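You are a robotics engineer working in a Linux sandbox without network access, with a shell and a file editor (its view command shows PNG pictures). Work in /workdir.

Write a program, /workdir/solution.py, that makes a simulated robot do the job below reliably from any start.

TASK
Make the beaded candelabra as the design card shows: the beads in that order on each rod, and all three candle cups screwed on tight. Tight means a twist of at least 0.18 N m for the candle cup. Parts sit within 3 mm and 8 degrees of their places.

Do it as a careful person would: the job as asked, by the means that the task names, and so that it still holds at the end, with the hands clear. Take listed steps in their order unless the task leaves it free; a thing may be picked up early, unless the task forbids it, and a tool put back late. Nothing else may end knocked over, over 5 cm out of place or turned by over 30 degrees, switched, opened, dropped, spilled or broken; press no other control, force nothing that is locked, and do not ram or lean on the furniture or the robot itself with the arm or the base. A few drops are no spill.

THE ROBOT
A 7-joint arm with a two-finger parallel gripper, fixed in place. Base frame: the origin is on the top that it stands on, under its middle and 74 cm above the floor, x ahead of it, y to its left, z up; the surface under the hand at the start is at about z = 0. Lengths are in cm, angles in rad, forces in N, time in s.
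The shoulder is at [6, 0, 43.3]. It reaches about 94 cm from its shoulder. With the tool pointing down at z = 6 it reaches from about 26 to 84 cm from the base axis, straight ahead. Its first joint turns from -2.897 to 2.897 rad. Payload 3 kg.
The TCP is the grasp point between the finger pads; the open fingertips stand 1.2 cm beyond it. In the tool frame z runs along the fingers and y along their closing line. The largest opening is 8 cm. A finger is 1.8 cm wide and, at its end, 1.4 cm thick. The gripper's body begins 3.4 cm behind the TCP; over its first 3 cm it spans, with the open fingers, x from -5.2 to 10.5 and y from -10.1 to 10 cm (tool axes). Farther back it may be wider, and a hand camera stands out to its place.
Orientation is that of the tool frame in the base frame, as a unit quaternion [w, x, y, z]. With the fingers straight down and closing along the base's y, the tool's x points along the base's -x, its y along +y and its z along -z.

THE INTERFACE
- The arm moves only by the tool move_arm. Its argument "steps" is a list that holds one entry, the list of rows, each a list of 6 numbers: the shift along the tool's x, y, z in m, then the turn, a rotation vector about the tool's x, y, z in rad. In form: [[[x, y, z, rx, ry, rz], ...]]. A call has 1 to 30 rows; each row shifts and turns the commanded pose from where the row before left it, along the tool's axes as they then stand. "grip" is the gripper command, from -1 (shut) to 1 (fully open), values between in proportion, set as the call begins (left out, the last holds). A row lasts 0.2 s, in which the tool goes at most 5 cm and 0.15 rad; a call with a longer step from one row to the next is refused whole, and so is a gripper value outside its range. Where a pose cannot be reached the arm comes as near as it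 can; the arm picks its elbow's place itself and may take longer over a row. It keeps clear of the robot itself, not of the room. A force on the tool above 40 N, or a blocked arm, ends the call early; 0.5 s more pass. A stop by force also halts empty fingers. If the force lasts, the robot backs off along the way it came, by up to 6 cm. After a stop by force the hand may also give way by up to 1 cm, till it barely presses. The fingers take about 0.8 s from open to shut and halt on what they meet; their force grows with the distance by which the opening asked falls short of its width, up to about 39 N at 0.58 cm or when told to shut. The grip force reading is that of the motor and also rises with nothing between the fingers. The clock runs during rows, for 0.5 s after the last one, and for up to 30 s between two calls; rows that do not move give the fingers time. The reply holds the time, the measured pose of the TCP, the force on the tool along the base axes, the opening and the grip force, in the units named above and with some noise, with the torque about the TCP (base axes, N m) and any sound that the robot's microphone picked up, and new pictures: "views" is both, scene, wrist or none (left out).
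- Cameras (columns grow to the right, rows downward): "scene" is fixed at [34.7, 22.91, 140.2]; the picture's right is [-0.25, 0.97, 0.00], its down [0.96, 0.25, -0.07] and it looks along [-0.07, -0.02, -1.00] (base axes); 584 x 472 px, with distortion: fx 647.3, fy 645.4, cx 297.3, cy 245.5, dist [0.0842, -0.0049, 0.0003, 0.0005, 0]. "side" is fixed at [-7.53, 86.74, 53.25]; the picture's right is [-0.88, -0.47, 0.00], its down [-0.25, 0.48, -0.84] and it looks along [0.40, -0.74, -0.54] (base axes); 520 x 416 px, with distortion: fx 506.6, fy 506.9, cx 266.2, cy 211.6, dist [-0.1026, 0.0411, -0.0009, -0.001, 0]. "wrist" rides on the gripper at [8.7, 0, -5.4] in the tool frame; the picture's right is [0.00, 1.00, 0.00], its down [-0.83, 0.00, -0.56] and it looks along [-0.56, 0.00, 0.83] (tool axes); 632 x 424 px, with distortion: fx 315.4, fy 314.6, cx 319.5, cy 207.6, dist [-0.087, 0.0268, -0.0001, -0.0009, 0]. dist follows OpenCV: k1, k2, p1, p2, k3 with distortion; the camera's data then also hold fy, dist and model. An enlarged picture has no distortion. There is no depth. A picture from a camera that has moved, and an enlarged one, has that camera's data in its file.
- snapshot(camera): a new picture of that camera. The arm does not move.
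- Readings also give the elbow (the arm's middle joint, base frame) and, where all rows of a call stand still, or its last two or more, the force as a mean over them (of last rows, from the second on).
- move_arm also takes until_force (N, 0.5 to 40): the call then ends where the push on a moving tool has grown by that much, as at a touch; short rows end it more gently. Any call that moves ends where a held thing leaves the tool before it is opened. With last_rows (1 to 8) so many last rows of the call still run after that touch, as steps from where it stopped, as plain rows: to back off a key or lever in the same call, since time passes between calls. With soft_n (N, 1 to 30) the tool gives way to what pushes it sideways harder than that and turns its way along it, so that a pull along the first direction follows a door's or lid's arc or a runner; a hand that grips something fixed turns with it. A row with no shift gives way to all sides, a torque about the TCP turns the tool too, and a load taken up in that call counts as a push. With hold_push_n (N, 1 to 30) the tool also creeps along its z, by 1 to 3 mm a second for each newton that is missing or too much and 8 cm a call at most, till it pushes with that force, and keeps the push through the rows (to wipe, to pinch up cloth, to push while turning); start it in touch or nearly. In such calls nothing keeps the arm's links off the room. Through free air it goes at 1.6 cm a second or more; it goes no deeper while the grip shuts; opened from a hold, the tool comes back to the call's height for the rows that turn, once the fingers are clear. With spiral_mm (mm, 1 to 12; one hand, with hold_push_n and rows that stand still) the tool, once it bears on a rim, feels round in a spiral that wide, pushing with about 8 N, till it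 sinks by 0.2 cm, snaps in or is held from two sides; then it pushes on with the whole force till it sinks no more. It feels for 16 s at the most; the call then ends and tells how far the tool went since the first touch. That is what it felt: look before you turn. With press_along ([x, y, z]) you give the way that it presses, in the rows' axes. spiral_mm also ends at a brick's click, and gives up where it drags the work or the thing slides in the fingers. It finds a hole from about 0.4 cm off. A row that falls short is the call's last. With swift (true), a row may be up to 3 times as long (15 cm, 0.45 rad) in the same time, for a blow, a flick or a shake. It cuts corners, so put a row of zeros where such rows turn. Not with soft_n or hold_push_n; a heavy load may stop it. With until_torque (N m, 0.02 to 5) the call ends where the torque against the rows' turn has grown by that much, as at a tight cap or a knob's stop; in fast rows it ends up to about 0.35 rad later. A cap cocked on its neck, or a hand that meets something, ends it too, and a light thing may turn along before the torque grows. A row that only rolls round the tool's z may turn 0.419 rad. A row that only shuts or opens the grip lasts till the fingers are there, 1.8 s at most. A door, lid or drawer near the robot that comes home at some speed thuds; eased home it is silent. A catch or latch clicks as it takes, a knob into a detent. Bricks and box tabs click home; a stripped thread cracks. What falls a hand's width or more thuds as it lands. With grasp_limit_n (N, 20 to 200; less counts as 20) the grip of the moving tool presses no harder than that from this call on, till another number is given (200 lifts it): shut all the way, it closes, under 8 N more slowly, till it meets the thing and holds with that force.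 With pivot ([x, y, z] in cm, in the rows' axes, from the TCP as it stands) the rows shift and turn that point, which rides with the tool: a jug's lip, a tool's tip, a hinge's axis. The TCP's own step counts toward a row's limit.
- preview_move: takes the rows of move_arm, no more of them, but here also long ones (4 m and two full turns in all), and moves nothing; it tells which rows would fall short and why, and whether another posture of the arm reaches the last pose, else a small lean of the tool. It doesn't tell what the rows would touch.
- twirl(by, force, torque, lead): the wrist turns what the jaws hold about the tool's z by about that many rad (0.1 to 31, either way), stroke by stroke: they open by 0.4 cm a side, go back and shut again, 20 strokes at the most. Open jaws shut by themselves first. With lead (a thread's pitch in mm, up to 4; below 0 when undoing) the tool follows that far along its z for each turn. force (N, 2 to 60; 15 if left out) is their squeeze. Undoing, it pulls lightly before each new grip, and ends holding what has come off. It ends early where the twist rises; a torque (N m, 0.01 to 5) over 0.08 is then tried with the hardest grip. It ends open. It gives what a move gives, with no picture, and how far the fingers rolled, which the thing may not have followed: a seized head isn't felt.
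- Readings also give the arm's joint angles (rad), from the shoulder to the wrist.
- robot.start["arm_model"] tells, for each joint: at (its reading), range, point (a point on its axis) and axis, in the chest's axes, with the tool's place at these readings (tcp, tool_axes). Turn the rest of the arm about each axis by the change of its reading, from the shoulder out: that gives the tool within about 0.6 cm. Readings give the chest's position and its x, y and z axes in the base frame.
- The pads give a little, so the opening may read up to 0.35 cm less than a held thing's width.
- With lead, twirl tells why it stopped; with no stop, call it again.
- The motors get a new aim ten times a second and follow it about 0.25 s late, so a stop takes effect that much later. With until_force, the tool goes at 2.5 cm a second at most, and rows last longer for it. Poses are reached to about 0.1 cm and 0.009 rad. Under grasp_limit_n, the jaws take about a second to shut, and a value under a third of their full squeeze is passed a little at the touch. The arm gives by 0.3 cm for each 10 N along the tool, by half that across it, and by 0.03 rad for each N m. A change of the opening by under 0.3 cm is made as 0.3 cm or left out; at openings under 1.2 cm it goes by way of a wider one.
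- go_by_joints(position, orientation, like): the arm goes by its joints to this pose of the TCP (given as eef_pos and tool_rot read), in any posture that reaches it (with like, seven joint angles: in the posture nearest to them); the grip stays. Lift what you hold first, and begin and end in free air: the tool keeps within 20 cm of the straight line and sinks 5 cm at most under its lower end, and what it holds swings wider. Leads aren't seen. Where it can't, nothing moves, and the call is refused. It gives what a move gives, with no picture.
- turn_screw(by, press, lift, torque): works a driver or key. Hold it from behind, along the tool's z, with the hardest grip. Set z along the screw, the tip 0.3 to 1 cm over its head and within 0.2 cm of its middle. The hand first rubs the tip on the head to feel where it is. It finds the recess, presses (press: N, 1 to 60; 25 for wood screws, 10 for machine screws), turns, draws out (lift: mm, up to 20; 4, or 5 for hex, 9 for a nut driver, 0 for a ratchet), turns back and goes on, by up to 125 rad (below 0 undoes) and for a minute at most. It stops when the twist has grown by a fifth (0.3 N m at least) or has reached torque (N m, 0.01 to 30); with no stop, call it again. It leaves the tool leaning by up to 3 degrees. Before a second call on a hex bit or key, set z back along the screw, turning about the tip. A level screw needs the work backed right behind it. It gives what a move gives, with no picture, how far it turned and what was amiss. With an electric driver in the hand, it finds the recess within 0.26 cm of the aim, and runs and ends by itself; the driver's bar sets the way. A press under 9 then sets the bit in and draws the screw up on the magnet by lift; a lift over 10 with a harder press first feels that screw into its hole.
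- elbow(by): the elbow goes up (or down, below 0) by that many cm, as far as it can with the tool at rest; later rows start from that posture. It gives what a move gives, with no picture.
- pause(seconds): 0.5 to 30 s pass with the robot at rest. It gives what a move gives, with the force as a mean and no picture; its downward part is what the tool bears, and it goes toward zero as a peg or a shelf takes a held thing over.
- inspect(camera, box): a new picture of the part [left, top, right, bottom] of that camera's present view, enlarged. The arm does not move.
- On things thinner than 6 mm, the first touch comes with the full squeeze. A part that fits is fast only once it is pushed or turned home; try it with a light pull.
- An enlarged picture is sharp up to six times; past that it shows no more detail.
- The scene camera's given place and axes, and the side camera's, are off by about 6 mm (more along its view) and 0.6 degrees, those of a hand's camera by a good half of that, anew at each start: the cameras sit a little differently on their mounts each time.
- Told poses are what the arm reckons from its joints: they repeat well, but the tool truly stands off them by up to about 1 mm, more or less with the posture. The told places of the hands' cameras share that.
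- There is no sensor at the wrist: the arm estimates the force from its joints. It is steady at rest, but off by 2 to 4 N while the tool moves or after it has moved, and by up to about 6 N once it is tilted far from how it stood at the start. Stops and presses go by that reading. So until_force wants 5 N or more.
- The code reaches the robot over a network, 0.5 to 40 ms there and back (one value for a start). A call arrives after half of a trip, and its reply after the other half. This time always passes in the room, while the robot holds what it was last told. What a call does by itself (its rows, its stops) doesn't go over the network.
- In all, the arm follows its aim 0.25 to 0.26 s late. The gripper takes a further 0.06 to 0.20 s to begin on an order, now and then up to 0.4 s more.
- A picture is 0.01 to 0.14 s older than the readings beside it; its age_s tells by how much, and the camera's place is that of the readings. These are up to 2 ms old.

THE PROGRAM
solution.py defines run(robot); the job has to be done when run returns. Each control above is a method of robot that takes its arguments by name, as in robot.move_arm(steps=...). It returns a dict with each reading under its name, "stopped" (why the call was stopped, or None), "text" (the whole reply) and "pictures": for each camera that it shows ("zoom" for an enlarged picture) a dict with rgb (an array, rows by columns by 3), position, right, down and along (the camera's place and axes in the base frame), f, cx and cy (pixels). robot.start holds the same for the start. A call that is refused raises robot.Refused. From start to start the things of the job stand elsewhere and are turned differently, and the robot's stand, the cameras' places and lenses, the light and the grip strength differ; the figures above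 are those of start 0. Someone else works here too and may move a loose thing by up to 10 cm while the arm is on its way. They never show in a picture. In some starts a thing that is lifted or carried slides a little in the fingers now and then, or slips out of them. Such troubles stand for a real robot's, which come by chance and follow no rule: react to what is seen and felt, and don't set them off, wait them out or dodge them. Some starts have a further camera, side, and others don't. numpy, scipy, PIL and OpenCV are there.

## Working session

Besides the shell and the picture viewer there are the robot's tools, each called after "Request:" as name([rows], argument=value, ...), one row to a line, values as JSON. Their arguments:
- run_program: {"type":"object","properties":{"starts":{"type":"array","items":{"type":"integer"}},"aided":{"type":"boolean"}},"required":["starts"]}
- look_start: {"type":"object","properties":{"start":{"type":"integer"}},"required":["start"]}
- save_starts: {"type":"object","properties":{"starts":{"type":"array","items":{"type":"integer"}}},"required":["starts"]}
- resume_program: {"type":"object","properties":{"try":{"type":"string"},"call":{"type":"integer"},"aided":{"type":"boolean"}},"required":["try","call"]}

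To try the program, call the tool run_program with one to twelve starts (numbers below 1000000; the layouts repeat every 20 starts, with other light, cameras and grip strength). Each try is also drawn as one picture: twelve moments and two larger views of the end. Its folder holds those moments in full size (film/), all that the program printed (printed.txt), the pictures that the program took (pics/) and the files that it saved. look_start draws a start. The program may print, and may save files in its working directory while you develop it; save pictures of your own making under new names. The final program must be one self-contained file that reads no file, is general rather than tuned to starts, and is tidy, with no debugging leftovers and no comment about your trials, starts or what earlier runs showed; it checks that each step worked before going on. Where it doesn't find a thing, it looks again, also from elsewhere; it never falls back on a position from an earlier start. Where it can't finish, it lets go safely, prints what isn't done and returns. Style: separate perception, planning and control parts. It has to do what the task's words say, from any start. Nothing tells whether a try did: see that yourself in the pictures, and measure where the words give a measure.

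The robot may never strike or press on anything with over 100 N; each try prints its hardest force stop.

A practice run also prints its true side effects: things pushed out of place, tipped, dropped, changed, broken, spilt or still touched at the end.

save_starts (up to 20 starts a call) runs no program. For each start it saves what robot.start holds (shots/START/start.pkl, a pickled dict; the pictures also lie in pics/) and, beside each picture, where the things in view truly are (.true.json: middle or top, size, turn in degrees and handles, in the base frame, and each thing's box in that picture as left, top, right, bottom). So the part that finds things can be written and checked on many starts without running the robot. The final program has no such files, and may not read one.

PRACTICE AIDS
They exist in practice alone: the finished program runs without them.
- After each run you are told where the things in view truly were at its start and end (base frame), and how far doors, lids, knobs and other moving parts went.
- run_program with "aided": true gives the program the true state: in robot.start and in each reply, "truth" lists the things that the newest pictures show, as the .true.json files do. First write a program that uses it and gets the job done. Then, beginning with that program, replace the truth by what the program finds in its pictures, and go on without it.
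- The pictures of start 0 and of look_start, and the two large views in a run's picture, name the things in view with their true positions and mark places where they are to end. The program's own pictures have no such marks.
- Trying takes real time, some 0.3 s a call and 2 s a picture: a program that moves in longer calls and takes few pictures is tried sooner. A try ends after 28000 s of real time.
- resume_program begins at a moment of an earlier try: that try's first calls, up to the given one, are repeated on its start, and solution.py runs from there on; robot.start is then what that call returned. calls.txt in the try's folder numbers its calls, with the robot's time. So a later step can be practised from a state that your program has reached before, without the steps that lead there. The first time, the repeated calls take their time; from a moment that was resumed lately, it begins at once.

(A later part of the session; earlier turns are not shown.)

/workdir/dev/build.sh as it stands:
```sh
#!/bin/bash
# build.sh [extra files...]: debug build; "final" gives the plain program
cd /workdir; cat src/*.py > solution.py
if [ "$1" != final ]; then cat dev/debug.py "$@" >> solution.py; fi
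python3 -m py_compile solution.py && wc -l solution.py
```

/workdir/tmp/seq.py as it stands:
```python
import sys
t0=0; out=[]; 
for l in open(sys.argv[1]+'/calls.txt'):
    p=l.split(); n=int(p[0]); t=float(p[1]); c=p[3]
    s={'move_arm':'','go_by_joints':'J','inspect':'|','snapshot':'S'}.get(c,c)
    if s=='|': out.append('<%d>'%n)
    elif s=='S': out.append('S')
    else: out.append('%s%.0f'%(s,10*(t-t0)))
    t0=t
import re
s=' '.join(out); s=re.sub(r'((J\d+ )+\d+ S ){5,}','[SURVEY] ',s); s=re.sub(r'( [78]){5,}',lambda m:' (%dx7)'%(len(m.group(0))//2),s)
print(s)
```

```bash
cd /workdir; sed -i "s/'snapshot':'S'}/'snapshot':'S','preview_move':'p'}/" tmp/seq.py; python3 tmp/seq.py runs/043_start3008; echo; python3 tmp/seq.py runs/043_start1002 | cut -c 3500-; grep -h "passed its limit" runs/03[2-9]*/printed.txt runs/04*/printed.txt | cut -c1-150; grep -l "passed its limit" runs/03[2-9]*/printed.txt runs/04*/printed.txt
```

```text
8 7 [SURVEY] 97 J18 J17 J13 J15 J17 p0 10 7 <85> 12 p1 59 7 <90> 17 15 18 13 12 15 15 8 <99> 13 J17 J17 J16 J17 p0 22 8 <108> 26 8 <111> 8 <113> 18 9 16 37 10 15 12 7 <122> 18 14 J16 J16 J16 J16 p1 7 8 <132> 17 p0 56 7 <137> 16 15 18 13 12 15 16 7 <146> 11 J17 J16 p0 12 7 <153> 25 8 <156> 8 <158> 20 9 18 37 10 15 12 7 <167> 19 J20 p0 7 8 <173> 12 p1 58 8 <178> 16 15 18 15 12 15 16 7 <187> 11 J15 J15 p0 12 7 <194> 26 8 <197> 8 <199> 17 9 16 37 10 15 12 7 <208> 15 J18 J15 J16 p0 7 8 <216> 12 9 J18 J16 J18 p1 58 7 <225> 17 15 18 13 12 15 15 8 <234> J17 J13 p1 10 7 <240> 26 7 <243> 8 <245> 18 9 16 30 11 16 11 8 <254> 15 J18 J16 J16 p0 7 8 <262> 12 p0 56 8 <267> 16 16 17 14 11 16 15 7 <276> J17 J14 p0 11 7 <282> 26 8 <285> 8 <287> 17 9 16 37 10 15 12 7 <296> 11 11 J15 J15 J24 p0 7 8 <305> 13 p0 58 8 <310> 16 15 18 19 13 16 17 7 <319> J20 J16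 J16 J16 p1 10 7 <327> 26 7 <330> 8 <332> 17 10 17 38 9 15 12 8 <341> 18 J19 p0 8 7 <347> 13 p2 56 7 <352> 17 15 18 13 12 15 16 7 <361> J68 J15 p1 66 14 17 9 16 15 13 J18 J17 J18 p0 8 7 <378> 13 10 J15 J16 J15 p0 53 7 <387> 16 15 18 15 12 15 15 8 <396> 12 J16 J17 J17 p0 58 15 17 10 15 16 12 J19 J17 J18 J18 J17 p1 7 8 <417> 12 p0 55 7 <422> 16 15 18 19 12 11 10 7 14 J18 J18 J18 J18 p0 8 7 <439> 11 <441> 18 12 11 [SURVEY] 108 J19 J15 J15 J16 J15 J15 J16 p0 8 7 <531> 11 p1 54 8 <536> 16 16 17 16 11 16 15 8 <545> J17 J12 p1 10 8 <551> 26 7 <554> 8 <556> 16 10 17 38 11 16 11 8 <565> 12 J18 J19 J17 J18 p0 8 7 <574> 12 p0 56 8 <579> 16 16 17 14 11 16 15 8 <588> J22 J17 J18 J18 p0 10 8 <596> 26 8 <599> 8 <601> 19 9 16 27 14 15 11 8 <610> 17 J21 p0 8 7 <616> 12 p1 56 7 <621> 16 16 17 14 11 16 15 8 <630> J18 J15 p0 8 7 <636> 12 7 <639> 7 <641> 12 10 17 16 16 10 17 40 10 15 10 7 <654> 17 J25 J16 J16 J16 p0 8 7 <663> 22 p4 56 7 <668> 22 15 17 14 11 16 16 8 <677> J20 J17 J17 p1 7 8 <684> 12 8 <687> 8 <689> 15 10 25 37 10 15 25 7 <698> 10 J17 J17 p0 8 7 <705> 12 p0 55 8 <710> 17 16 17 14 11 16 15 7 <719> J18 J13 p1 7 8 <725> 12 8 <728> 8 <730> 13 9 18 24 11 16 9 8 <739> 13 J21 p0 8 7 <745> 12 p0 55 7 <750> 17 15 18 15 12 15 16 7 <759> J23 p0 8 7 <764> 13 7 <767> 8 <769> 13 9 18 33 10 15 10 7 <778> 16 J16 J14 p0 8 7 <785> 12 p1 55 7 <790> 16 15 18 13 12 15 16 7 <799> J22 p0 8 7 <804> 12 7 <807> 7 <809> 13 9 16 37 9 16 9 8 <818> 13 J18 J15 p1 7 8 <825> 13 p0 54 7 <830> 16 16 17 13 14 15 16 7 <839> J25 J14 p0 8 7 <845> 14 8 <848> 8 <850> 18 10 17 32 9 16 9 8 <859> 15 J15 J17 p0 7 8 <866> 12 J12 p1 56 7 <872> 17 15 17 14 12 15 15 8 <881> J26 J22 p1 7 8 <887> 12 8 <890> 8 <892> 13 10 15 30 9 15 10 7 <901> 12 J18 J18 J18 p1 7 8 <909> 12 p1 49 8 <914> 16 16 17 13 12 15 14 7 <923> 11 J19 J18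 J18 J18 J19 p1 22 7 <933> 26 7 <936> 8 <938> 14 10 17 21 22 13 16 9 7 9 p0 p1 p0 p0 p1 p0 p0 p1 p0 12 12 J17 J16 J16 p1 12 7 <966> p1 14 35 14 15 22 9 p0 22 13 22 9 p1 21 14 21 10 p0 21 12 21 10 p0 22 13 22 13 p1 21 14 21 18 p0 22 13 22 13 p1 22 14 21 14 p0 22 13 23 9 p0 22 13 22 14 p0 21 14 21 14 p0 23 13 22 18 p0 22 14 21 14 p0 22 13 22 9 p1 23 13 23 9 p0 26 15 22 13 36 13 8 J14 p1 13 7 <1056> p1 14 35 14 15 22 9 p0 23 13 22 9 p1 21 14 21 10 p0 21 14 21 10 p0 22 13 22 15 p1 21 18 21 14 p0 22 13 23 23 p0 21 14 21 18 p1 21 (5x7) 10 7 8 7 8 9 8 9 (5x7) 16 10 8 8 J15 J16 J16 J16 p1 7 8 <1130> 12 p1 49 8 <1135> 16 16 17 12 12 15 14 7 <1144> J24 p1 10 8 <1149> 26 7 <1152> 8 <1154> 15 10 15 19 22 9 15 10 8 p0 12 8 <1167> p2 13 36 17 16 29 17 p0 22 13 22 9 p1 21 14 21 11 p1 21 14 21 10 p0 22 14 29 17 p0 22 15 22 9 p1 21 21 22 19 p0 22 15 22 11 p1 21 13 30 17 p0 21 14 21 10 p0 22 15 22 9 p1 21 14 28 18 p0 21 14 29 17 p0 22 13 23 9 p1 21 14 21 10 p0 21 14 29 17 p0 22 13 22 9 p1 21 14 29 17 p0 21 14 21 10 p0 22 13 22 11 p1 21 14 21 9 p1 21 14 29 17 p0 22 13 22 9 p0 22 13 22 9 p1 21 (5x7) 9 8 7 7 8 9 (5x7) 15 10 8 J19 J18 p0 7 8 <1316> 13 p0 50 7 <1321> 17 15 18 13 14 15 14 7 <1330> J19 J19 p1 7 7 <1336> 12 8 <1339> 8 <1341> 11 9 15 21 21 10 15 9 8 J17 J17 J17 J17 J17 p0 8 7 <1359> p1 14 35 13 16 21 10 p0 22 13 22 9 p0 22 21 22 17 p0 22 14 21 10 p0 22 13 29 17 p1 21 14 21 10 p0 21 14 21 10 p0 22 13 22 9 p0 22 13 22 9 p1 21 14 21 10 p0 22 14 21 10 p0 22 13 22 9 p0 22 13 22 9 p1 21 14 21 9 p1 23 14 21 14 p0 22 13 23 17 p1 21 14 21 10 p0 22 13 22 9 p0 23 13 22 9 p1 21 13 22 9 p1 21 16 21 10 p0 22 13 29 17 p1 22 13 22 9 p1 21 12 21 10 p0 22 (5x7) 9 8 7 8 9 14 (5x7) p1 15 (5x7) 10 (13x7) 18 (5x7) 15 7 12

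7 p0 22 11 22 11 p1 21 17 22 9 p0 22 13 22 9 p0 22 13 22 9 p0 22 13 22 9 p0 22 13 22 9 p0 22 13 22 9 p0 22 13 21 10 p0 22 13 22 9 p0 22 13 21 14 p0 22 13 23 9 p0 22 13 22 13 p0 23 13 22 9 p0 22 13 22 9 p0 22 13 22 9 p0 22 13 21 10 p0 22 11 21 10 p0 22 (5x7) 13 (13x7) 10 (5x7) 19 10 7 J17 J16 p0 20 7 <1299> p2 11 36 14 (5x7) 16 8 7 14 (5x7) 15 10 10 J16 J16 J17 p0 7 8 <1327> 12 p1 49 7 <1332> 16 15 18 13 11 16 13 8 <1341> J19 J16 J15 J15 J15 p1 10 7 <1350> 26 7 <1353> 8 <1355> 14 10 17 20 16 11 14 17 p1 17 11 13 12 [SURVEY] 81 J16 J15 J14 J15 J15 p0 12 7 <1455> p1 14 35 15 14 21 14 p0 21 14 21 10 p0 21 14 21 10 p0 22 14 21 18 p0 22 13 22 9 p0 22 13 21 18 p1 21 13 22 9 p1 21 13 22 11 p1 21 13 22 14 p0 21 14 21 14 p0 21 14 21 10 p0 21 14 21 10 p0 22 14 21 18 p0 22 13 21 14 p0 22 11 22 15 p0 22 13 22 9 p0 22 13 22 17 p1 21 14 21 14 p0 21 14 21 10 p0 21 16 21 14 p0 21 14 21 18 p1 21 13 22 9 p0 22 21 21 22 p0 21 14 21 9 p1 21 (5x7) 10 (9x7) 9 8 7 7 18 (5x7) 24 10 7 8 8 9 9 J16 p0 14 7 <1616> p2 11 38 13 (5x7) 12 (9x7) 9 7 8 7 18 (5x7) p0 25 (5x7) 9 (6x7) 9 9 8 7 10 7 7 10 (5x7) p0 24 (5x7) 11 15 (12x7) 25 (5x7) p1 23 (5x7) 12 7 9 (11x7) 10 (5x7) p0 24 (5x7) 9 (13x7) 10 (5x7) p0 24 (5x7) 9 (13x7) 10 (5x7) 20 9 16 J18 J15 J15 J15 J15 J15 p0 8 7 <1793> 13 p1 52 7 <1798> 16 16 17 14 13 15 14 7 <1807> 21 J21 J15 J14 J15 J15 J14 p1 7 8 <1818> 13 7 <1821> 8 <1823> 12 10 17 21 21 14 13 7 p0 18 9 13 13 [SURVEY] 88 J19 J17 J17 J16 p0 9 8 <1921> p2 13 38 13 13 22 9 p0 22 13 22 9 p1 21 11 22 9 p0 22 13 29 17 p1 21 13 22 15 p1 21 12 21 9 p1 21 14 21 9 p1 21 13 22 9 p1 21 13 22 9 p1 21 13 22 11 p1 21 13 22 13 p1 21 14 21 9 p1 21 12 21 11 p1 21 13 22 9 p1 21 15 22 13 p1 21 14 21 9 p1 21 13 30 16 p1 23 14 21 9 p1 21 14 21 9 p1 21 14 29 21 p0 21 14 21 9 p1 21 14 29 17 p0 22 14 29 17 p0 21 14 21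 10 p0 22 (5x7) 9 7 9 (8x7) 15 17 (5x7) 19 11 p4 9 7 <2074> p2 11 36 13 (5x7) 15 7 8 7 7 10 (5x7) 15 10 11
[645 667s] !! move_arm [38.32, 2.43, 15.53] [-2.0, 0.4, -0.7] 5.26 ['stopped in row 1: the force on the tool passed its limit at 46 N (the readings ar
[645 668s]   open    e [ 0.17  0.04 -0.07] r [ 5. -8.  8.] F [-2.0, 0.4, -0.7] M [0.27, -0.28, 0.11] g 5.26 [-0.24  0.13  0.25  2.94 -0.19  0.06 -3.18
[650 670s] !! move_arm [37.93, 2.37, 15.51] [-2.0, -3.1, -1.8] 4.25 ['stopped in row 1: the force on the tool passed its limit at 40 N (the readings a
[653 672s] !! move_arm [37.85, 2.46, 15.49] [-4.1, -1.9, -1.7] 4.25 ['stopped in row 1: the force on the tool passed its limit at 47 N (the readings a
[653 674s]   closed  e [-0.08  0.09 -0.03] r [-2. -2. -0.] F [-4.1, -1.9, -1.7] M [0.72, 0.15, 0.33] g 4.25 [-0.24  0.12  0.23  2.95 -0.26  0.07 -3.24
[654 674s] !! move_arm [37.88, 2.48, 15.49] [-11.8, 7.1, 23.7] 4.25 ['stopped in row 1: the force on the tool passed its limit at 45 N (the readings a
[654 674s]   step    e [0. 0. 0.] r [0. 0. 0.] F [-11.8, 7.1, 23.7] M [-0.18, 0.06, 0.26] g 4.25 [-0.23  0.12  0.23  2.95 -0.26  0.06 -3.24] stopped i
[658 676s] !! move_arm [37.86, 2.5, 15.49] [-12.1, 5.2, 22.1] 4.25 ['stopped in row 1: the force on the tool passed its limit at 40 N (the readings ar
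[658 677s]   held    e [-0.02  0.02  0.  ] r [-2. -2. -0.] F [-12.1, 5.2, 22.1] M [-0.49, 0.04, 0.16] g 4.25 [-0.23  0.12  0.22  2.95 -0.27  0.06 -3.2
[695 706s] !! move_arm [37.65, 2.35, 15.49] [-0.1, -1.7, -8.5] 4.23 ['stopped in row 1: the force on the tool passed its limit at 76 N (the readings a
[695 706s]   held    e [-0.01 -0.02  0.01] r [ 2. -2.  3.] F [-0.1, -1.7, -8.5] M [0.09, -0.05, 0.16] g 4.23 [-0.24  0.12  0.23  2.95 -0.3   0.08 -3.0
[696 706s] !! move_arm [37.84, 2.45, 15.42] [0.6, 1.9, -0.6] 5.24 ['stopped in row 1: the force on the tool passed its limit at 70 N (the readings are
[696 708s]   open    e [ 0.18  0.08 -0.06] r [ 5. -6.  7.] F [0.6, 1.9, -0.6] M [-0.2, 0.26, 0.19] g 5.24 [-0.24  0.12  0.23  2.94 -0.3   0.08 -3.09] 
[702 711s] !! move_arm [37.55, 2.35, 15.5] [0.4, -2.2, -9.3] 4.28 ['stopped in row 1: the force on the tool passed its limit at 55 N (the readings are
[703 712s] !! move_arm [37.55, 2.4, 15.48] [3.2, -2.6, -6.9] 4.28 ['stopped in row 1: the force on the tool passed its limit at 49 N (the readings are
[703 712s]   idle    e [0. 0. 0.] r [0. 0. 0.] F [3.2, -2.6, -6.9] M [0.11, 0.1, -0.02] g 4.28 [-0.27  0.12  0.25  2.95 -0.34  0.07 -3.18] stopped in 
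[704 712s] !! move_arm [37.73, 2.47, 15.5] [2.9, -2.0, -8.3] 4.23 ['stopped in row 1: the force on the tool passed its limit at 100 N (the readings ar
[704 713s]   closed  e [0.18 0.07 0.02] r [ 3. -4.  0.] F [2.9, -2.0, -8.3] M [0.34, -0.05, 0.01] g 4.23 [-0.28  0.12  0.26  2.95 -0.33  0.07 -3.19] s
[705 713s] !! move_arm [37.83, 2.53, 15.51] [3.8, -3.9, -6.8] 4.23 ['stopped in row 1: the force on the tool passed its limit at 87 N (the readings ar
[705 714s]   step    e [0. 0. 0.] r [0. 0. 0.] F [3.8, -3.9, -6.8] M [0.25, -0.03, 0.1] g 4.23 [-0.29  0.12  0.27  2.95 -0.33  0.06 -3.2 ] stopped in 
[706 714s] !! move_arm [37.93, 2.64, 15.5] [1.5, -2.3, -7.2] 4.23 ['stopped in row 1: the force on the tool passed its limit at 91 N (the readings are
[706 715s]   step    e [0. 0. 0.] r [0. 0. 0.] F [1.5, -2.3, -7.2] M [-0.05, 0.04, 0.04] g 4.23 [-0.29  0.13  0.26  2.94 -0.34  0.06 -3.19] stopped in
[707 715s] !! move_arm [38.12, 2.72, 15.52] [-2.7, 3.0, 12.7] 4.23 ['stopped in row 1: the force on the tool passed its limit at 80 N (the readings ar
[707 716s]   step    e [0. 0. 0.] r [0. 0. 0.] F [-2.7, 3.0, 12.7] M [-0.83, -0.1, 0.35] g 4.23 [-0.28  0.13  0.26  2.94 -0.34  0.05 -3.2 ] stopped in
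[708 716s] !! move_arm [38.1, 2.76, 15.51] [2.1, -4.1, -4.9] 4.23 ['stopped in row 1: the force on the tool passed its limit at 80 N (the readings are
[708 716s]   step    e [0. 0. 0.] r [0. 0. 0.] F [2.1, -4.1, -4.9] M [-0.1, -0.22, 0.15] g 4.23 [-0.29  0.13  0.27  2.94 -0.33  0.06 -3.2 ] stopped in
[708 716s]   end     e [0. 0. 0.] r [0. 0. 0.] F [2.1, -4.1, -4.9] M [-0.1, -0.22, 0.15] g 4.23 [-0.29  0.13  0.27  2.94 -0.33  0.06 -3.2 ] stopped in
[709 716s] !! move_arm [38.17, 2.87, 15.48] [1.4, 0.6, -3.1] 4.27 ['stopped in row 1: the force on the tool passed its limit at 83 N (the readings are
[709 717s]   held    e [ 0.07  0.11 -0.03] r [ 1. -6.  8.] F [1.4, 0.6, -3.1] M [-0.39, -0.04, 0.31] g 4.27 [-0.28  0.13  0.26  2.94 -0.35  0.05 -3.19
[710 717s] !! move_arm [38.17, 3.0, 15.5] [-0.1, -0.8, -1.8] 5.27 ['stopped in row 1: the force on the tool passed its limit at 74 N (the readings are
[710 718s]   open    e [ 0.07  0.24 -0.01] r [-3. -9. 10.] F [-0.1, -0.8, -1.8] M [0.31, 0.03, 0.25] g 5.27 [-0.25  0.13  0.23  2.94 -0.37  0.04 -3.17
[716 722s] !! move_arm [37.74, 2.78, 15.48] [2.3, -2.8, -15.3] 4.27 ['stopped in row 1: the force on the tool passed its limit at 78 N (the readings a
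[717 722s] !! move_arm [37.72, 2.83, 15.48] [-0.2, -1.3, -9.8] 4.27 ['stopped in row 1: the force on the tool passed its limit at 65 N (the readings a
[717 723s]   idle    e [0. 0. 0.] r [0. 0. 0.] F [-0.2, -1.3, -9.8] M [0.04, -0.01, 0.26] g 4.27 [-0.27  0.12  0.26  2.94 -0.35  0.07 -3.17] stopped i
[718 723s] !! move_arm [37.75, 2.86, 15.47] [1.8, -2.5, -6.7] 4.27 ['stopped in row 1: the force on the tool passed its limit at 76 N (the readings ar
[718 724s]   closed  e [ 0.03  0.03 -0.01] r [ 2.  0. -2.] F [1.8, -2.5, -6.7] M [0.14, 0.13, 0.08] g 4.27 [-0.27  0.12  0.26  2.94 -0.35  0.07 -3.17]
[719 724s] !! move_arm [37.81, 2.9, 15.52] [0.0, -0.9, -2.5] 4.27 ['stopped in row 1: the force on the tool passed its limit at 68 N (the readings are
[719 724s]   step    e [0. 0. 0.] r [0. 0. 0.] F [0.0, -0.9, -2.5] M [0.18, 0.2, 0.33] g 4.27 [-0.26  0.12  0.25  2.94 -0.36  0.07 -3.16] stopped in r
[720 724s] !! move_arm [37.82, 2.9, 15.52] [0.4, -2.3, -4.2] 4.27 ['stopped in row 1: the force on the tool passed its limit at 81 N (the readings are
[720 725s]   step    e [0. 0. 0.] r [0. 0. 0.] F [0.4, -2.3, -4.2] M [0.06, 0.05, -0.05] g 4.27 [-0.27  0.12  0.25  2.94 -0.36  0.07 -3.16] stopped in
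[721 725s] !! move_arm [37.85, 2.92, 15.52] [0.7, -1.7, -0.6] 4.25 ['stopped in row 1: the force on the tool passed its limit at 66 N (the readings ar
[721 725s]   step    e [0. 0. 0.] r [0. 0. 0.] F [0.7, -1.7, -0.6] M [0.1, 0.11, 0.0] g 4.25 [-0.26  0.12  0.25  2.94 -0.36  0.07 -3.16] stopped in ro
[722 725s] !! move_arm [37.86, 2.9, 15.51] [0.1, 0.7, -6.1] 4.27 ['stopped in row 1: the force on the tool passed its limit at 64 N (the readings are 
[722 726s]   step    e [0. 0. 0.] r [0. 0. 0.] F [0.1, 0.7, -6.1] M [-0.11, 0.07, 0.08] g 4.27 [-0.27  0.12  0.25  2.94 -0.36  0.07 -3.16] stopped in 
[722 726s]   end     e [0. 0. 0.] r [0. 0. 0.] F [0.1, 0.7, -6.1] M [-0.11, 0.07, 0.08] g 4.27 [-0.27  0.12  0.25  2.94 -0.36  0.07 -3.16] stopped in 
[723 726s] !! move_arm [37.94, 2.91, 15.5] [1.2, -2.5, -4.5] 4.25 ['stopped in row 1: the force on the tool passed its limit at 70 N (the readings are
[723 726s]   held    e [ 0.08  0.01 -0.01] r [-0. -0.  2.] F [1.2, -2.5, -4.5] M [-0.2, 0.1, 0.26] g 4.25 [-0.26  0.13  0.25  2.94 -0.36  0.07 -3.16] 
[724 726s] !! move_arm [38.11, 3.04, 15.48] [0.5, 1.2, -2.2] 5.26 ['stopped in row 1: the force on the tool passed its limit at 61 N (the readings are
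[724 728s]   open    e [ 0.25  0.14 -0.03] r [ 2. -2.  2.] F [0.5, 1.2, -2.2] M [0.16, 0.05, 0.06] g 5.26 [-0.26  0.13  0.25  2.94 -0.36  0.06 -3.16] 
[727 729s] !! move_arm [37.69, 2.41, 15.49] [-0.9, -0.2, -2.6] 4.25 ['stopped in row 1: the force on the tool passed its limit at 52 N (the readings a
[728 730s] !! move_arm [37.7, 2.46, 15.49] [0.2, 0.5, -8.5] 4.25 ['stopped in row 1: the force on the tool passed its limit at 69 N (the readings are 
[729 730s] !! move_arm [37.7, 2.56, 15.49] [-2.8, 1.5, -14.2] 4.25 ['stopped in row 1: the force on the tool passed its limit at 72 N (the readings ar
[730 731s] !! move_arm [37.72, 2.67, 15.51] [-0.4, -0.1, -16.1] 4.27 ['stopped in row 1: the force on the tool passed its limit at 85 N (the readings 
[731 731s] !! move_arm [37.77, 2.73, 15.52] [-0.3, 1.2, -11.3] 4.25 ['stopped in row 1: the force on the tool passed its limit at 81 N (the readings a
[731 732s]   idle    e [0. 0. 0.] r [0. 0. 0.] F [-0.3, 1.2, -11.3] M [0.09, 0.11, -0.02] g 4.25 [-0.29  0.12  0.26  2.94 -0.37  0.08 -3.18] stopped i
[732 732s] !! move_arm [37.81, 2.77, 15.53] [-0.8, -2.2, -4.5] 4.25 ['stopped in row 1: the force on the tool passed its limit at 80 N (the readings a
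[732 732s]   closed  e [0.04 0.04 0.01] r [ 0. -2. -2.] F [-0.8, -2.2, -4.5] M [0.02, 0.0, 0.11] g 4.25 [-0.29  0.12  0.27  2.94 -0.37  0.08 -3.18] st
[733 732s] !! move_arm [37.89, 2.86, 15.52] [0.1, -0.1, -1.8] 4.25 ['stopped in row 1: the force on the tool passed its limit at 81 N (the readings ar
[733 733s]   step    e [0. 0. 0.] r [0. 0. 0.] F [0.1, -0.1, -1.8] M [0.14, 0.07, 0.1] g 4.25 [-0.29  0.13  0.27  2.94 -0.37  0.08 -3.18] stopped in r
[734 733s] !! move_arm [37.91, 2.88, 15.52] [-0.5, -0.5, -4.6] 4.25 ['stopped in row 1: the force on the tool passed its limit at 76 N (the readings a
[734 734s]   step    e [0. 0. 0.] r [0. 0. 0.] F [-0.5, -0.5, -4.6] M [-0.06, 0.1, 0.16] g 4.25 [-0.29  0.13  0.27  2.94 -0.37  0.08 -3.18] stopped in
[735 734s] !! move_arm [37.96, 2.92, 15.51] [0.8, -0.5, -3.9] 4.25 ['stopped in row 1: the force on the tool passed its limit at 77 N (the readings ar
[735 734s]   step    e [0. 0. 0.] r [0. 0. 0.] F [0.8, -0.5, -3.9] M [-0.31, 0.09, 0.14] g 4.25 [-0.28  0.13  0.26  2.94 -0.37  0.07 -3.18] stopped in
[736 734s] !! move_arm [38.01, 2.97, 15.5] [2.6, -1.5, -5.3] 4.25 ['stopped in row 1: the force on the tool passed its limit at 75 N (the readings are
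[736 735s]   step    e [0. 0. 0.] r [0. 0. 0.] F [2.6, -1.5, -5.3] M [-0.02, 0.13, 0.13] g 4.25 [-0.28  0.13  0.27  2.94 -0.37  0.07 -3.18] stopped in
[736 735s]   end     e [0. 0. 0.] r [0. 0. 0.] F [2.6, -1.5, -5.3] M [-0.02, 0.13, 0.13] g 4.25 [-0.28  0.13  0.27  2.94 -0.37  0.07 -3.18] stopped in
[737 735s] !! move_arm [38.12, 2.97, 15.49] [-0.3, -5.2, 3.5] 4.25 ['stopped in row 1: the force on the tool passed its limit at 65 N (the readings ar
[737 736s]   held    e [ 0.11  0.   -0.01] r [ 1. -6. -0.] F [-0.3, -5.2, 3.5] M [0.72, 0.24, 0.33] g 4.25 [-0.28  0.13  0.26  2.93 -0.39  0.06 -3.17]
[738 736s] !! move_arm [38.4, 3.14, 15.49] [-0.1, 0.2, -1.2] 5.26 ['stopped in row 1: the force on the tool passed its limit at 69 N (the readings are
[738 738s]   open    e [ 0.39  0.17 -0.01] r [  6. -11.   2.] F [-0.1, 0.2, -1.2] M [0.14, 0.08, 0.21] g 5.26 [-0.29  0.14  0.27  2.93 -0.38  0.06 -3.
[386 412s] !! move_arm [37.16, -6.24, 10.99] [-0.8, 1.1, -1.5] 4.19 ['stopped in row 1: the force on the tool passed its limit at 74 N (the readings a
[403 433s] !! move_arm [37.23, -6.2, 10.99] [2.1, 0.8, -8.7] 4.21 ['stopped in row 1: the force on the tool passed its limit at 69 N (the readings are
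[409 440s] !! move_arm [37.31, -6.27, 11.0] [1.2, 1.0, 7.9] 4.27 ['stopped in row 1: the force on the tool passed its limit at 40 N (the readings are 
[416 447s] !! move_arm [37.29, -6.38, 11.02] [-0.4, -2.8, -5.5] 4.19 ['stopped in row 1: the force on the tool passed its limit at 71 N (the readings 
[427 457s] !! move_arm [37.23, -6.41, 11.02] [4.9, 2.0, -12.3] 4.19 ['stopped in row 1: the force on the tool passed its limit at 68 N (the readings a
[428 458s] !! move_arm [37.27, -6.45, 11.02] [-1.0, -2.8, -4.8] 4.59 ['stopped in row 1: the force on the tool passed its limit at 46 N (the readings 
[433 462s] !! move_arm [37.24, -6.53, 11.0] [0.3, -0.1, 2.7] 4.18 ['stopped in row 1: the force on the tool passed its limit at 72 N (the readings are
[439 469s] !! move_arm [37.36, -6.49, 10.98] [2.2, 2.3, -3.7] 5.15 ['stopped in row 1: the force on the tool passed its limit at 47 N (the readings ar
[445 476s] !! move_arm [37.31, -6.67, 11.06] [-2.3, 1.9, 11.9] 4.99 ['stopped in row 1: the force on the tool passed its limit at 54 N (the readings a
[451 481s] !! move_arm [37.58, -6.8, 11.01] [-3.6, 1.0, 6.2] 4.73 ['stopped in row 1: the force on the tool passed its limit at 71 N (the readings are
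[462 490s] !! move_arm [37.53, -6.91, 10.99] [-1.5, 2.1, -6.7] 4.19 ['stopped in row 1: the force on the tool passed its limit at 57 N (the readings a
[473 500s] !! move_arm [37.51, -6.7, 10.96] [1.2, -1.4, -7.1] 4.66 ['stopped in row 1: the force on the tool passed its limit at 63 N (the readings ar
[484 510s] !! move_arm [37.25, -6.69, 11.0] [-1.2, 1.0, -3.3] 4.21 ['stopped in row 1: the force on the tool passed its limit at 42 N (the readings ar
[490 517s] !! move_arm [37.03, -6.55, 10.93] [0.0, -0.3, -10.9] 4.61 ['stopped in row 1: the force on the tool passed its limit at 54 N (the readings 
[501 526s] !! move_arm [36.99, -6.59, 10.93] [-5.1, -1.4, 34.7] 5.24 ['stopped in row 1: the force on the tool passed its limit at 90 N (the readings 
[507 532s] !! move_arm [36.75, -6.48, 11.01] [1.0, 1.2, -6.1] 4.25 ['stopped in row 1: the force on the tool passed its limit at 76 N (the readings ar
runs/034_start43/printed.txt
runs/035_start43/printed.txt
```

```bash
cd /workdir; for d in runs/040_*; do echo "$d strokes $(grep -c '] stroke' $d/printed.txt) stopped $(grep -c 'STOPPED' $d/printed.txt) long $(python3 tmp/seq.py $d | grep -o ' \(28\|29\|30\) 1[5-9] p' | wc -l)"; done; grep -h STOPPED runs/040_*/printed.txt | cut -c1-220 | head -30
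```

```text
runs/040_start41 strokes 80 stopped 0 long 10
runs/040_start45 strokes 78 stopped 0 long 0
runs/040_start47 strokes 86 stopped 0 long 0
runs/040_start49 strokes 78 stopped 0 long 3
runs/040_start50 strokes 79 stopped 0 long 4
runs/040_start52 strokes 75 stopped 0 long 1
runs/040_start54 strokes 79 stopped 0 long 1
runs/040_start58 strokes 78 stopped 0 long 6
runs/040_start60 strokes 78 stopped 2 long 1
runs/040_start63 strokes 80 stopped 2 long 0
runs/040_start66 strokes 77 stopped 0 long 0
runs/040_start73 strokes 80 stopped 0 long 2
[1008 1218s] stroke 23.3 STOPPED 0.75 20 0 False [26.31  5.05 12.95] [ 0.9  0.4 -0.9  2.9 -1.9 -0.2  0.8] F ([0.2, -3.1, 1.3], 0.04, 20.9, ' the arm was block')
[1013 1223s] stroke 24.0 STOPPED 0.75 20 0 False [26.31  5.05 12.95] [ 0.9  0.4 -0.9  2.9 -1.9 -0.2  0.8] F ([-0.5, -1.4, 4.8], 0.09, 21.1, ' the arm was block')
[1524 1745s] stroke 11.8 STOPPED 0.75 20 0 False [37.78  2.43 17.65] [ 1.4  0.1 -1.2  3.   0.3  0.2 -1.1] F ([-1.3, 0.7, 1.9], 0.04, 18.5, ' the force on the ')
[1605 1848s] stroke 27.4 STOPPED 0.75 200 0 False [37.79  2.38 17.65] [ 1.4  0.1 -1.2  3.   0.3  0.2 -1.1] F ([-1.3, -0.5, 2.6], 0.34, 24.3, ' the force on the ')
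```

```bash
cd /workdir; bash dev/build.sh; mkdir -p tmp/src_046; cp src/*.py tmp/src_046/
```

```text
2239 solution.py
```

Request:
run_program(starts=[4011,3008])

```text
start 4011: the program ran to its end; ended at 1703 s after 1550 calls; force stops 0; side effects: none; picture: runs/046_start4011/film.png
truly, at the start (base frame, cm): candelabra base middle [36.4, 13.2, 7.5], turned 90.0 degrees; spacer bead middle [33.7, 44.0, 1.3], turned -24.0 degrees; round bead middle [26.5, 43.6, 2.1], turned 130.0 degrees; barrel bead middle [33.0, 48.8, 2.1], turned 170.0 degrees; spacer bead middle [26.5, 33.2, 1.3], turned -150.0 degrees; spacer bead middle [26.9, -17.3, 1.3], turned 40.0 degrees; round bead middle [44.0, 1.0, 1.3], turned -172.0 degrees; barrel bead middle [26.0, -5.8, 2.1], turned 167.0 degrees; spacer bead middle [31.6, -12.9, 1.3], turned -163.0 degrees; spacer bead middle [35.6, -21.8, 1.3], turned -90.0 degrees; round bead middle [26.5, 48.8, 2.1], turned 130.0 degrees; disc bead middle [35.4, -3.3, 1.1], turned 71.0 degrees; barrel bead middle [42.4, 35.3, 2.1], turned -21.0 degrees; disc bead middle [42.0, -11.2, 1.4], turned -40.0 degrees; round bead middle [26.5, 38.4, 2.1], turned -70.0 degrees; spacer bead middle [25.7, -11.0, 1.3], turned -33.0 degrees
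truly, at the end (base frame, cm): candelabra base middle [36.1, 13.2, 7.5], turned 91.0 degrees; spacer bead middle [36.1, 13.2, 3.0], turned -44.0 degrees; round bead middle [36.0, 21.7, 4.7], turned 75.0 degrees; barrel bead middle [36.1, 13.2, 8.4], turned 30.0 degrees; spacer bead middle [36.2, 4.7, 3.0], turned -157.0 degrees; spacer bead middle [36.0, 21.7, 9.0], turned 148.0 degrees; round bead middle [36.2, 4.7, 4.7], turned -128.0 degrees; barrel bead middle [36.2, 4.7, 7.3], turned 142.0 degrees; spacer bead middle [36.0, 21.7, 3.0], turned 59.0 degrees; spacer bead middle [36.0, 13.2, 13.7], turned 40.0 degrees; round bead middle [36.0, 13.2, 12.0], turned 73.0 degrees; disc bead middle [36.1, 13.2, 6.5], turned 137.0 degrees; barrel bead middle [36.0, 21.7, 7.3], turned 47.0 degrees; disc bead middle [36.1, 13.2, 10.2], turned -105.0 degrees; round bead middle [36.1, 13.2, 4.7], turned 155.0 degrees; spacer bead middle [36.2, 4.7, 9.0], turned -110.0 degrees
ft [-0.03  0.02 -0.02] of 0.00 F [0.4, -0.6, 0.6] tilt 0.000
[1527 1684s] IDLE -0.03 [-0.04 -0.07  0.14 -0.09 -0.09]
[1541 1695s] WRING 0.37 idle -0.03 N 20 [0.21 0.38 0.34 0.35 0.41 0.19 0.24 0.46 0.43 0.26 0.26 0.15 0.4 ]
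[1547 1699s] IDLE -0.03 [-0.04  0.03 -0.07  0.01 -0.1 ]
[1547 1699s] stroke 28.8 free -0.7 28 1 True [36.09 13.26 15.83] [ 0.5  0.1 -0.1  2.9  0.1  0.1 -2. ] F ([-0.5, -0.8, -0.3], -0.1, 0.2, '')
The middle cup is tight at a twist of 0.37 N m.
The candelabra is complete.
                                                                                                                                                                                                                                                                                                                                                                                                                                                                                                                                                                                                                                                                                                                                                                                                                                                                                                                                                                                                                                                                                                                                                                                                                                                                                                                                                                                                                                                                                                                                                                                                                                                                                                                                                                                                                                                                                                                                                                                                                                                                                END

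start 3008: the program ran to its end; ended at 1763 s after 1512 calls; force stops 0; side effects: none; picture: runs/046_start3008/film.png
truly, at the start (base frame, cm): candelabra base middle [40.8, 1.8, 7.5], turned -142.0 degrees; spacer bead middle [44.1, 18.5, 0.5], turned 47.0 degrees; round bead middle [21.5, 23.1, 2.1], turned -40.0 degrees; barrel bead middle [35.9, 28.6, 1.2], turned 135.0 degrees; spacer bead middle [25.6, 11.5, 0.9], turned -5.0 degrees; spacer bead middle [54.1, -18.8, 1.3], turned 48.0 degrees; round bead middle [80.6, -13.5, 1.3], turned 18.0 degrees; barrel bead middle [59.5, -20.8, 2.1], turned -27.0 degrees; spacer bead middle [66.7, -9.1, 1.3], turned 15.0 degrees; spacer bead middle [62.0, -24.5, 1.3], turned 136.0 degrees; round bead middle [17.2, 28.4, 2.1], turned -71.0 degrees; disc bead middle [55.4, -8.9, 1.4], turned -144.0 degrees; barrel bead middle [26.7, 19.0, 2.1], turned 91.0 degrees; disc bead middle [62.8, -16.2, 1.4], turned -64.0 degrees; round bead middle [19.9, 17.6, 2.1], turned -25.0 degrees; spacer bead middle [58.8, -13.1, 1.3], turned -178.0 degrees
truly, at the end (base frame, cm): candelabra base middle [40.8, 1.9, 7.5], turned -142.0 degrees; spacer bead middle [34.0, -3.3, 3.0], turned -177.0 degrees; round bead middle [34.1, -3.3, 4.7], turned 163.0 degrees; barrel bead middle [47.5, 7.1, 7.3], turned 137.0 degrees; spacer bead middle [34.0, -3.3, 9.0], turned 45.0 degrees; spacer bead middle [47.5, 7.0, 9.0], turned 63.0 degrees; round bead middle [47.5, 7.1, 4.7], turned -117.0 degrees; barrel bead middle [40.8, 1.9, 8.4], turned 41.0 degrees; spacer bead middle [40.8, 1.9, 3.0], turned 79.0 degrees; spacer bead middle [40.8, 1.9, 13.7], turned -162.0 degrees; round bead middle [40.8, 1.8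, 12.0], turned -171.0 degrees; disc bead middle [40.8, 1.9, 6.5], turned -48.0 degrees; barrel bead middle [34.1, -3.3, 7.3], turned 35.0 degrees; disc bead middle [40.8, 1.9, 10.2], turned 137.0 degrees; round bead middle [40.8, 1.9, 4.7], turned 159.0 degrees; spacer bead middle [47.5, 7.0, 3.0], turned -106.0 degrees
  2.9 -0.1  0.2 -2.2] F ([1.1, 0.0, -0.5], 0.04, 0.0, '')
[1489 1745s] IDLE 0.01 [-0.01 -0.01  0.    0.02  0.03]
[1503 1755s] WRING 0.34 idle 0.01 N 38 [ 0.45  0.39  0.28  0.17  0.18  0.15 -0.02  0.27  0.31  0.37  0.39  0.28  0.16]
[1509 1760s] IDLE 0.04 [0.01 0.05 0.06 0.04 0.04]
[1509 1760s] stroke 28.8 free 0.75 200 2 True [40.77  2.06 17.67] [-0.2  0.1  0.2  2.9 -0.1  0.2 -2.2] F ([0.6, 1.5, 0.2], 0.04, 0.1, '')
The middle cup is tight at a twist of 0.31 N m.
The candelabra is complete.
                                                                                                                                                                                                                                                                                                                                                                                                                                                                                                                                                                                                                                                                                                                                                                                                                                                                                                                                                                                                                                                                                                                                                                                                                                                                                                                                                                                                                                                                                                                                                                                                                                             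                                                                                                                                                                                                                                                                                                                                                                                                                                   END
```

```bash
cd /workdir; grep -n "passed its limit\|Setback\|STOPPED\|STRAIGHT\|tight at\|blocked" runs/046_*/printed.txt | cut -c1-260
```

```text
runs/046_start3008/printed.txt:226:[601 709s] Setback: the purple part is not where it was
runs/046_start3008/printed.txt:373:The first outer cup is tight at a twist of 0.36 N m.
runs/046_start3008/printed.txt:423:The second outer cup is tight at a twist of 0.41 N m.
runs/046_start3008/printed.txt:477:The middle cup is tight at a twist of 0.31 N m.
runs/046_start4011/printed.txt:71:[236 246s] Setback: the gold part is not where it was
runs/046_start4011/printed.txt:271:[745 789s] STRAIGHT? True tilt 0.00 in 0.85
runs/046_start4011/printed.txt:368:The first outer cup is tight at a twist of 0.36 N m.
runs/046_start4011/printed.txt:424:The second outer cup is tight at a twist of 0.33 N m.
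runs/046_start4011/printed.txt:480:The middle cup is tight at a twist of 0.37 N m.
```

```bash
cd /workdir; ls -d runs/04[4-9]*; diff <(cat tmp/src_046/*.py) <(cat src/*.py) && echo same; grep "] stroke" runs/046_start4011/printed.txt | cut -c1-170 | head -30; sed -n 55,72p runs/046_start4011/printed.txt | cut -c1-200; uptime
```

```text
runs/044_start1205
runs/045_start1205
runs/046_start3008
runs/046_start4011
same
[890 946s] stroke 1.7 free 0.75 20 0 False [36.29  4.75 12.98] [ 1.   0.3 -0.6  2.8  1.4  0.3  0.5] F ([2.0, -2.0, -0.7], -0.06, 20.0, '')
[895 952s] stroke 2.8 free 0.75 20 0 False [36.27  4.72 12.98] [ 1.   0.3 -0.6  2.8  1.4  0.3  0.5] F ([1.5, -0.3, 0.7], -0.08, 20.5, '')
[900 959s] stroke 3.9 free 0.75 20 0 False [36.3   4.74 12.98] [ 1.   0.3 -0.6  2.8  1.4  0.3  0.5] F ([1.1, 0.0, -0.1], -0.04, 20.6, '')
[905 965s] stroke 5.0 free 0.75 20 0 False [36.35  4.68 12.98] [ 1.   0.3 -0.6  2.8  1.4  0.3  0.5] F ([2.1, -1.2, -1.0], -0.07, 20.0, '')
[910 971s] stroke 6.1 free 0.75 20 0 False [36.34  4.66 12.98] [ 1.   0.3 -0.6  2.8  1.4  0.3  0.5] F ([1.4, -0.9, 1.9], 0.0, 20.3, '')
[915 978s] stroke 7.2 free 0.75 20 0 False [36.34  4.64 12.98] [ 1.   0.3 -0.6  2.8  1.4  0.3  0.5] F ([1.9, -1.4, -2.2], -0.05, 20.1, '')
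[920 985s] stroke 8.3 free 0.75 20 0 False [36.35  4.66 12.98] [ 1.   0.3 -0.6  2.8  1.4  0.3  0.5] F ([1.2, -1.4, 0.8], 0.04, 20.0, '')
[925 991s] stroke 9.4 free 0.75 20 0 False [36.36  4.68 12.98] [ 1.   0.3 -0.6  2.8  1.4  0.3  0.5] F ([0.8, -1.0, 3.9], 0.01, 20.0, '')
[930 997s] stroke 10.5 free 0.75 20 0 False [36.36  4.67 12.98] [ 1.   0.3 -0.6  2.8  1.4  0.3  0.5] F ([0.7, -1.7, -0.4], 0.08, 20.4, '')
[935 1003s] stroke 11.6 free 0.75 20 0 False [36.36  4.68 12.98] [ 1.   0.3 -0.6  2.8  1.4  0.3  0.5] F ([0.2, 0.0, 1.4], 0.0, 20.0, '')
[940 1011s] stroke 12.7 free 0.75 20 0 False [36.36  4.64 12.98] [ 1.   0.3 -0.6  2.8  1.4  0.3  0.5] F ([0.7, -1.8, -2.5], -0.08, 20.3, '')
[945 1017s] stroke 13.8 free 0.75 20 0 False [36.37  4.62 12.98] [ 1.   0.3 -0.6  2.8  1.4  0.3  0.5] F ([-0.2, -1.4, -0.3], -0.05, 20.2, '')
[950 1023s] stroke 14.9 free 0.75 20 0 False [36.36  4.59 12.98] [ 1.   0.3 -0.6  2.8  1.4  0.3  0.5] F ([-0.4, 0.4, -0.3], 0.06, 20.0, '')
[955 1030s] stroke 16.0 free 0.75 20 0 False [36.36  4.57 12.98] [ 1.   0.3 -0.6  2.8  1.4  0.3  0.5] F ([1.5, -2.4, 0.3], -0.04, 19.7, '')
[960 1036s] stroke 17.1 free 0.75 20 0 False [36.34  4.54 12.98] [ 1.   0.3 -0.6  2.8  1.4  0.3  0.5] F ([2.2, 0.2, -0.2], -0.02, 20.0, '')
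[965 1042s] stroke 18.2 free 0.75 20 0 False [36.34  4.54 12.98] [ 1.   0.3 -0.6  2.8  1.4  0.3  0.5] F ([0.9, -1.7, -1.5], -0.04, 19.6, '')
[970 1048s] stroke 19.3 free 0.75 20 0 False [36.35  4.54 12.98] [ 1.   0.3 -0.6  2.8  1.4  0.3  0.5] F ([-0.1, -1.6, 0.8], -0.06, 20.3, '')
[975 1054s] stroke 20.4 free 0.75 20 0 False [36.35  4.55 12.98] [ 1.   0.3 -0.6  2.8  1.4  0.3  0.5] F ([-0.8, -1.0, 0.9], -0.07, 20.1, '')
[980 1062s] stroke 21.5 free 0.75 20 0 False [36.38  4.5  12.98] [ 1.   0.3 -0.6  2.8  1.4  0.3  0.5] F ([1.0, -2.2, -0.3], -0.03, 20.1, '')
[985 1068s] stroke 22.6 free 0.75 20 0 False [36.38  4.52 12.98] [ 1.1  0.3 -0.7  2.8  1.4  0.3  0.5] F ([0.6, -1.7, 2.1], 0.06, 20.2, '')
[990 1075s] stroke 23.7 free 0.75 20 0 False [36.38  4.53 12.98] [ 1.   0.3 -0.6  2.8  1.4  0.3  0.5] F ([0.9, -1.2, -0.5], 0.04, 19.9, '')
[995 1081s] stroke 24.8 free 0.75 20 0 False [36.35  4.56 12.98] [ 1.1  0.3 -0.7  2.8  1.4  0.3  0.5] F ([0.2, -1.3, 1.4], 0.05, 19.7, '')
[1000 1087s] stroke 25.9 free 0.75 20 0 False [36.35  4.57 12.98] [ 1.1  0.3 -0.7  2.8  1.4  0.3  0.4] F ([1.4, -2.8, 0.9], -0.09, 19.5, '')
[1005 1093s] stroke 27.0 free 0.75 20 0 False [36.36  4.6  12.98] [ 1.1  0.3 -0.7  2.8  1.4  0.3  0.5] F ([0.2, -1.0, 0.7], 0.09, 19.8, '')
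[1027 1110s] stroke 27.9 free 0.75 200 0 False [36.35  4.59 12.98] [ 1.1  0.3 -0.7  2.8  1.4  0.3  0.4] F ([-0.4, -2.9, -0.1], 0.1, 20.5, '')
[1067 1148s] stroke 28.8 free -0.7 28 1 True [36.32  4.68 11.1 ] [ 0.7  0.4 -0.3  2.8  1.4  0.1 -2. ] F ([-0.8, -1.9, 0.2], -0.08, 0.1, '')
[1131 1222s] stroke 1.6 free 0.75 20 0 False [36.16 21.65 12.94] [ 0.9  0.3 -0.2  2.7  0.5  0.1 -0.9] F ([0.6, -0.7, 0.2], 0.02, 20.3, '')
[1136 1228s] stroke 2.7 free 0.75 20 0 False [36.19 21.68 12.94] [ 0.9  0.3 -0.2  2.7  0.5  0.1 -0.9] F ([-0.3, -0.4, -0.1], -0.07, 19.6, '')
[1141 1234s] stroke 3.8 free 0.75 20 0 False [36.19 21.69 12.94] [ 0.9  0.3 -0.1  2.8  0.4  0.1 -0.9] F ([-1.4, 0.0, -0.6], -0.1, 19.8, '')
[1146 1240s] stroke 4.9 free 0.75 20 0 False [36.2  21.7  12.94] [ 0.9  0.3 -0.1  2.8  0.4  0.1 -0.9] F ([-0.2, -0.4, -0.6], -0.12, 19.4, '')
[198 202s] d021 fit blue n1 c [37.67  5.23 15.41] d [ 0.    0.04 -0.01] ax [ 0. -0.  1.] sc 1.83 0.3s
[198 202s] hold [0.05 0.07 0.43] [-0.08 -0.   -1.  ] was [0.06 0.09 0.43] [-0.08  0.   -1.  ] gap 2.24
[202 210s] creep True left [-0.04  0.08 -2.54] of -2.60 F [1.3, -0.8, 0.6] tilt 0.005
[207 214s] d022 fit blue n1 c [36.33  4.69  7.31] d [ 0.05 -0.05  0.01] ax [ 0. -0.  1.] sc 1.61 0.1s
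[207 214s] ==== fetch gold first outer
[207 214s] onward [0.6 0.8 0.7 0.8 1.1 0.6 0.5 0.8 0.7]
[208 216s] plan_grasp [ 25.75 -11.     2.1 ] yaw -155 pitch 0 roll 0 cost 2.8 q [-1.5  0.2  1.2  2.8  2.6 -0.3 -0.2] 0.2s
[215 222s] d023 fit gold n1 c [ 25.64 -11.06   1.21] d [-0.11 -0.06 -0.04] ax [0.03 0.02 1.  ] sc 2.21 0.4s
[215 222s] plan_grasp [ 25.65 -11.06   2.1 ] yaw -155 pitch 0 roll 0 cost 2.6 q [-1.5  0.2  1.2  2.8  2.6 -0.3 -0.2] 0.1s
[216 224s] plan_grasp [ 25.65 -11.06   2.1 ] yaw -155 pitch 0 roll 0 cost 2.6 q [-1.5  0.2  1.2  2.8  2.6 -0.3 -0.2] 0.0s
[220 230s] d024 fit gold n2 c [ 25.59 -10.71   1.25] d [-0.06  0.34 -0.  ] ax [-0.07 -0.08  0.99] sc 0.88 0.4s
[220 230s] plan_grasp [ 25.6  -10.71   2.1 ] yaw -155 pitch 0 roll 0 cost 2.8 q [-1.5  0.2  1.2  2.8  2.6 -0.3 -0.2] 0.0s
[223 235s] creep True left [-0.04  0.03  0.1 ] of 0.00 F [0.3, 0.3, -1.0] tilt 0.002
[228 240s] plan_grasp [ 25.6  -10.71   2.1 ] yaw 170 pitch 0 roll 0 cost 2.7 q [-1.5  0.2  1.2  2.8  2.6 -0.3  0.4] 0.1s
[234 244s] d025 fit gold n1 c [ 25.27 -11.58   1.77] d [-0.33 -0.86  0.52] ax [-0.77  0.52  0.37] sc 0.00 0.4s
[236 246s] d026 fit gold n1 c [ 23.68 -12.25   2.52] d [-1.91 -1.54  1.27] ax [-0.8   0.07  0.6 ] sc 0.13 1.0s
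[236 246s] Setback: the gold part is not where it was
[238 248s] !! move_arm [25.54, -10.72, 26.7] [0.5, -0.9, -0.6] 3.19 ['out of reach, approached as far as the arm can: row 2 (row 2: joint 5, 6 at its end (1 is at the shoulder); short by 0.6 cm and 0.
 19:55:04 up  8:16,  0 users,  load average: 0.00, 0.00, 0.00
```

```bash
cd /workdir; printf 'def run(robot):\n    print("probe")\n' > solution.py
```

```text
(no output)
```

Request:
resume_program(try="046_start4011", call=1)

```text
start 4011: the program ran to its end; ended at 1 s after 0 calls; force stops 0; side effects: none; picture: runs/047_start4011/film.png
truly, at the start (base frame, cm): candelabra base middle [36.4, 13.2, 7.5], turned 90.0 degrees; spacer bead middle [33.7, 44.0, 1.3], turned -24.0 degrees; round bead middle [26.5, 43.6, 2.1], turned 130.0 degrees; barrel bead middle [33.0, 48.8, 2.1], turned 170.0 degrees; spacer bead middle [26.5, 33.2, 1.3], turned -150.0 degrees; spacer bead middle [26.9, -17.3, 1.3], turned 40.0 degrees; round bead middle [44.0, 1.0, 1.3], turned -172.0 degrees; barrel bead middle [26.0, -5.8, 2.1], turned 167.0 degrees; spacer bead middle [31.6, -12.9, 1.3], turned -163.0 degrees; spacer bead middle [35.6, -21.8, 1.3], turned -90.0 degrees; round bead middle [26.5, 48.8, 2.1], turned 130.0 degrees; disc bead middle [35.4, -3.3, 1.1], turned 71.0 degrees; barrel bead middle [42.4, 35.3, 2.1], turned -21.0 degrees; disc bead middle [42.0, -11.2, 1.4], turned -40.0 degrees; round bead middle [26.5, 38.4, 2.1], turned -70.0 degrees; spacer bead middle [25.7, -11.0, 1.3], turned -33.0 degrees
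truly, at the end (base frame, cm): candelabra base middle [36.4, 13.2, 7.5], turned 90.0 degrees; spacer bead middle [33.7, 44.0, 1.3], turned -24.0 degrees; round bead middle [26.5, 43.6, 2.1], turned 130.0 degrees; barrel bead middle [33.0, 48.8, 2.1], turned 170.0 degrees; spacer bead middle [26.5, 33.2, 1.3], turned -150.0 degrees; spacer bead middle [26.9, -17.3, 1.3], turned 40.0 degrees; round bead middle [44.0, 1.0, 1.3], turned -172.0 degrees; barrel bead middle [26.0, -5.8, 2.1], turned 167.0 degrees; spacer bead middle [31.6, -12.9, 1.3], turned -163.0 degrees; spacer bead middle [35.6, -21.8, 1.3], turned -90.0 degrees; round bead middle [26.5, 48.8, 2.1], turned 130.0 degrees; disc bead middle [35.4, -3.3, 1.1], turned 71.0 degrees; barrel bead middle [42.4, 35.3, 2.1], turned -21.0 degrees; disc bead middle [42.0, -11.2, 1.4], turned -40.0 degrees; round bead middle [26.5, 38.4, 2.1], turned -70.0 degrees; spacer bead middle [25.7, -11.0, 1.3], turned -33.0 degrees
probe
```

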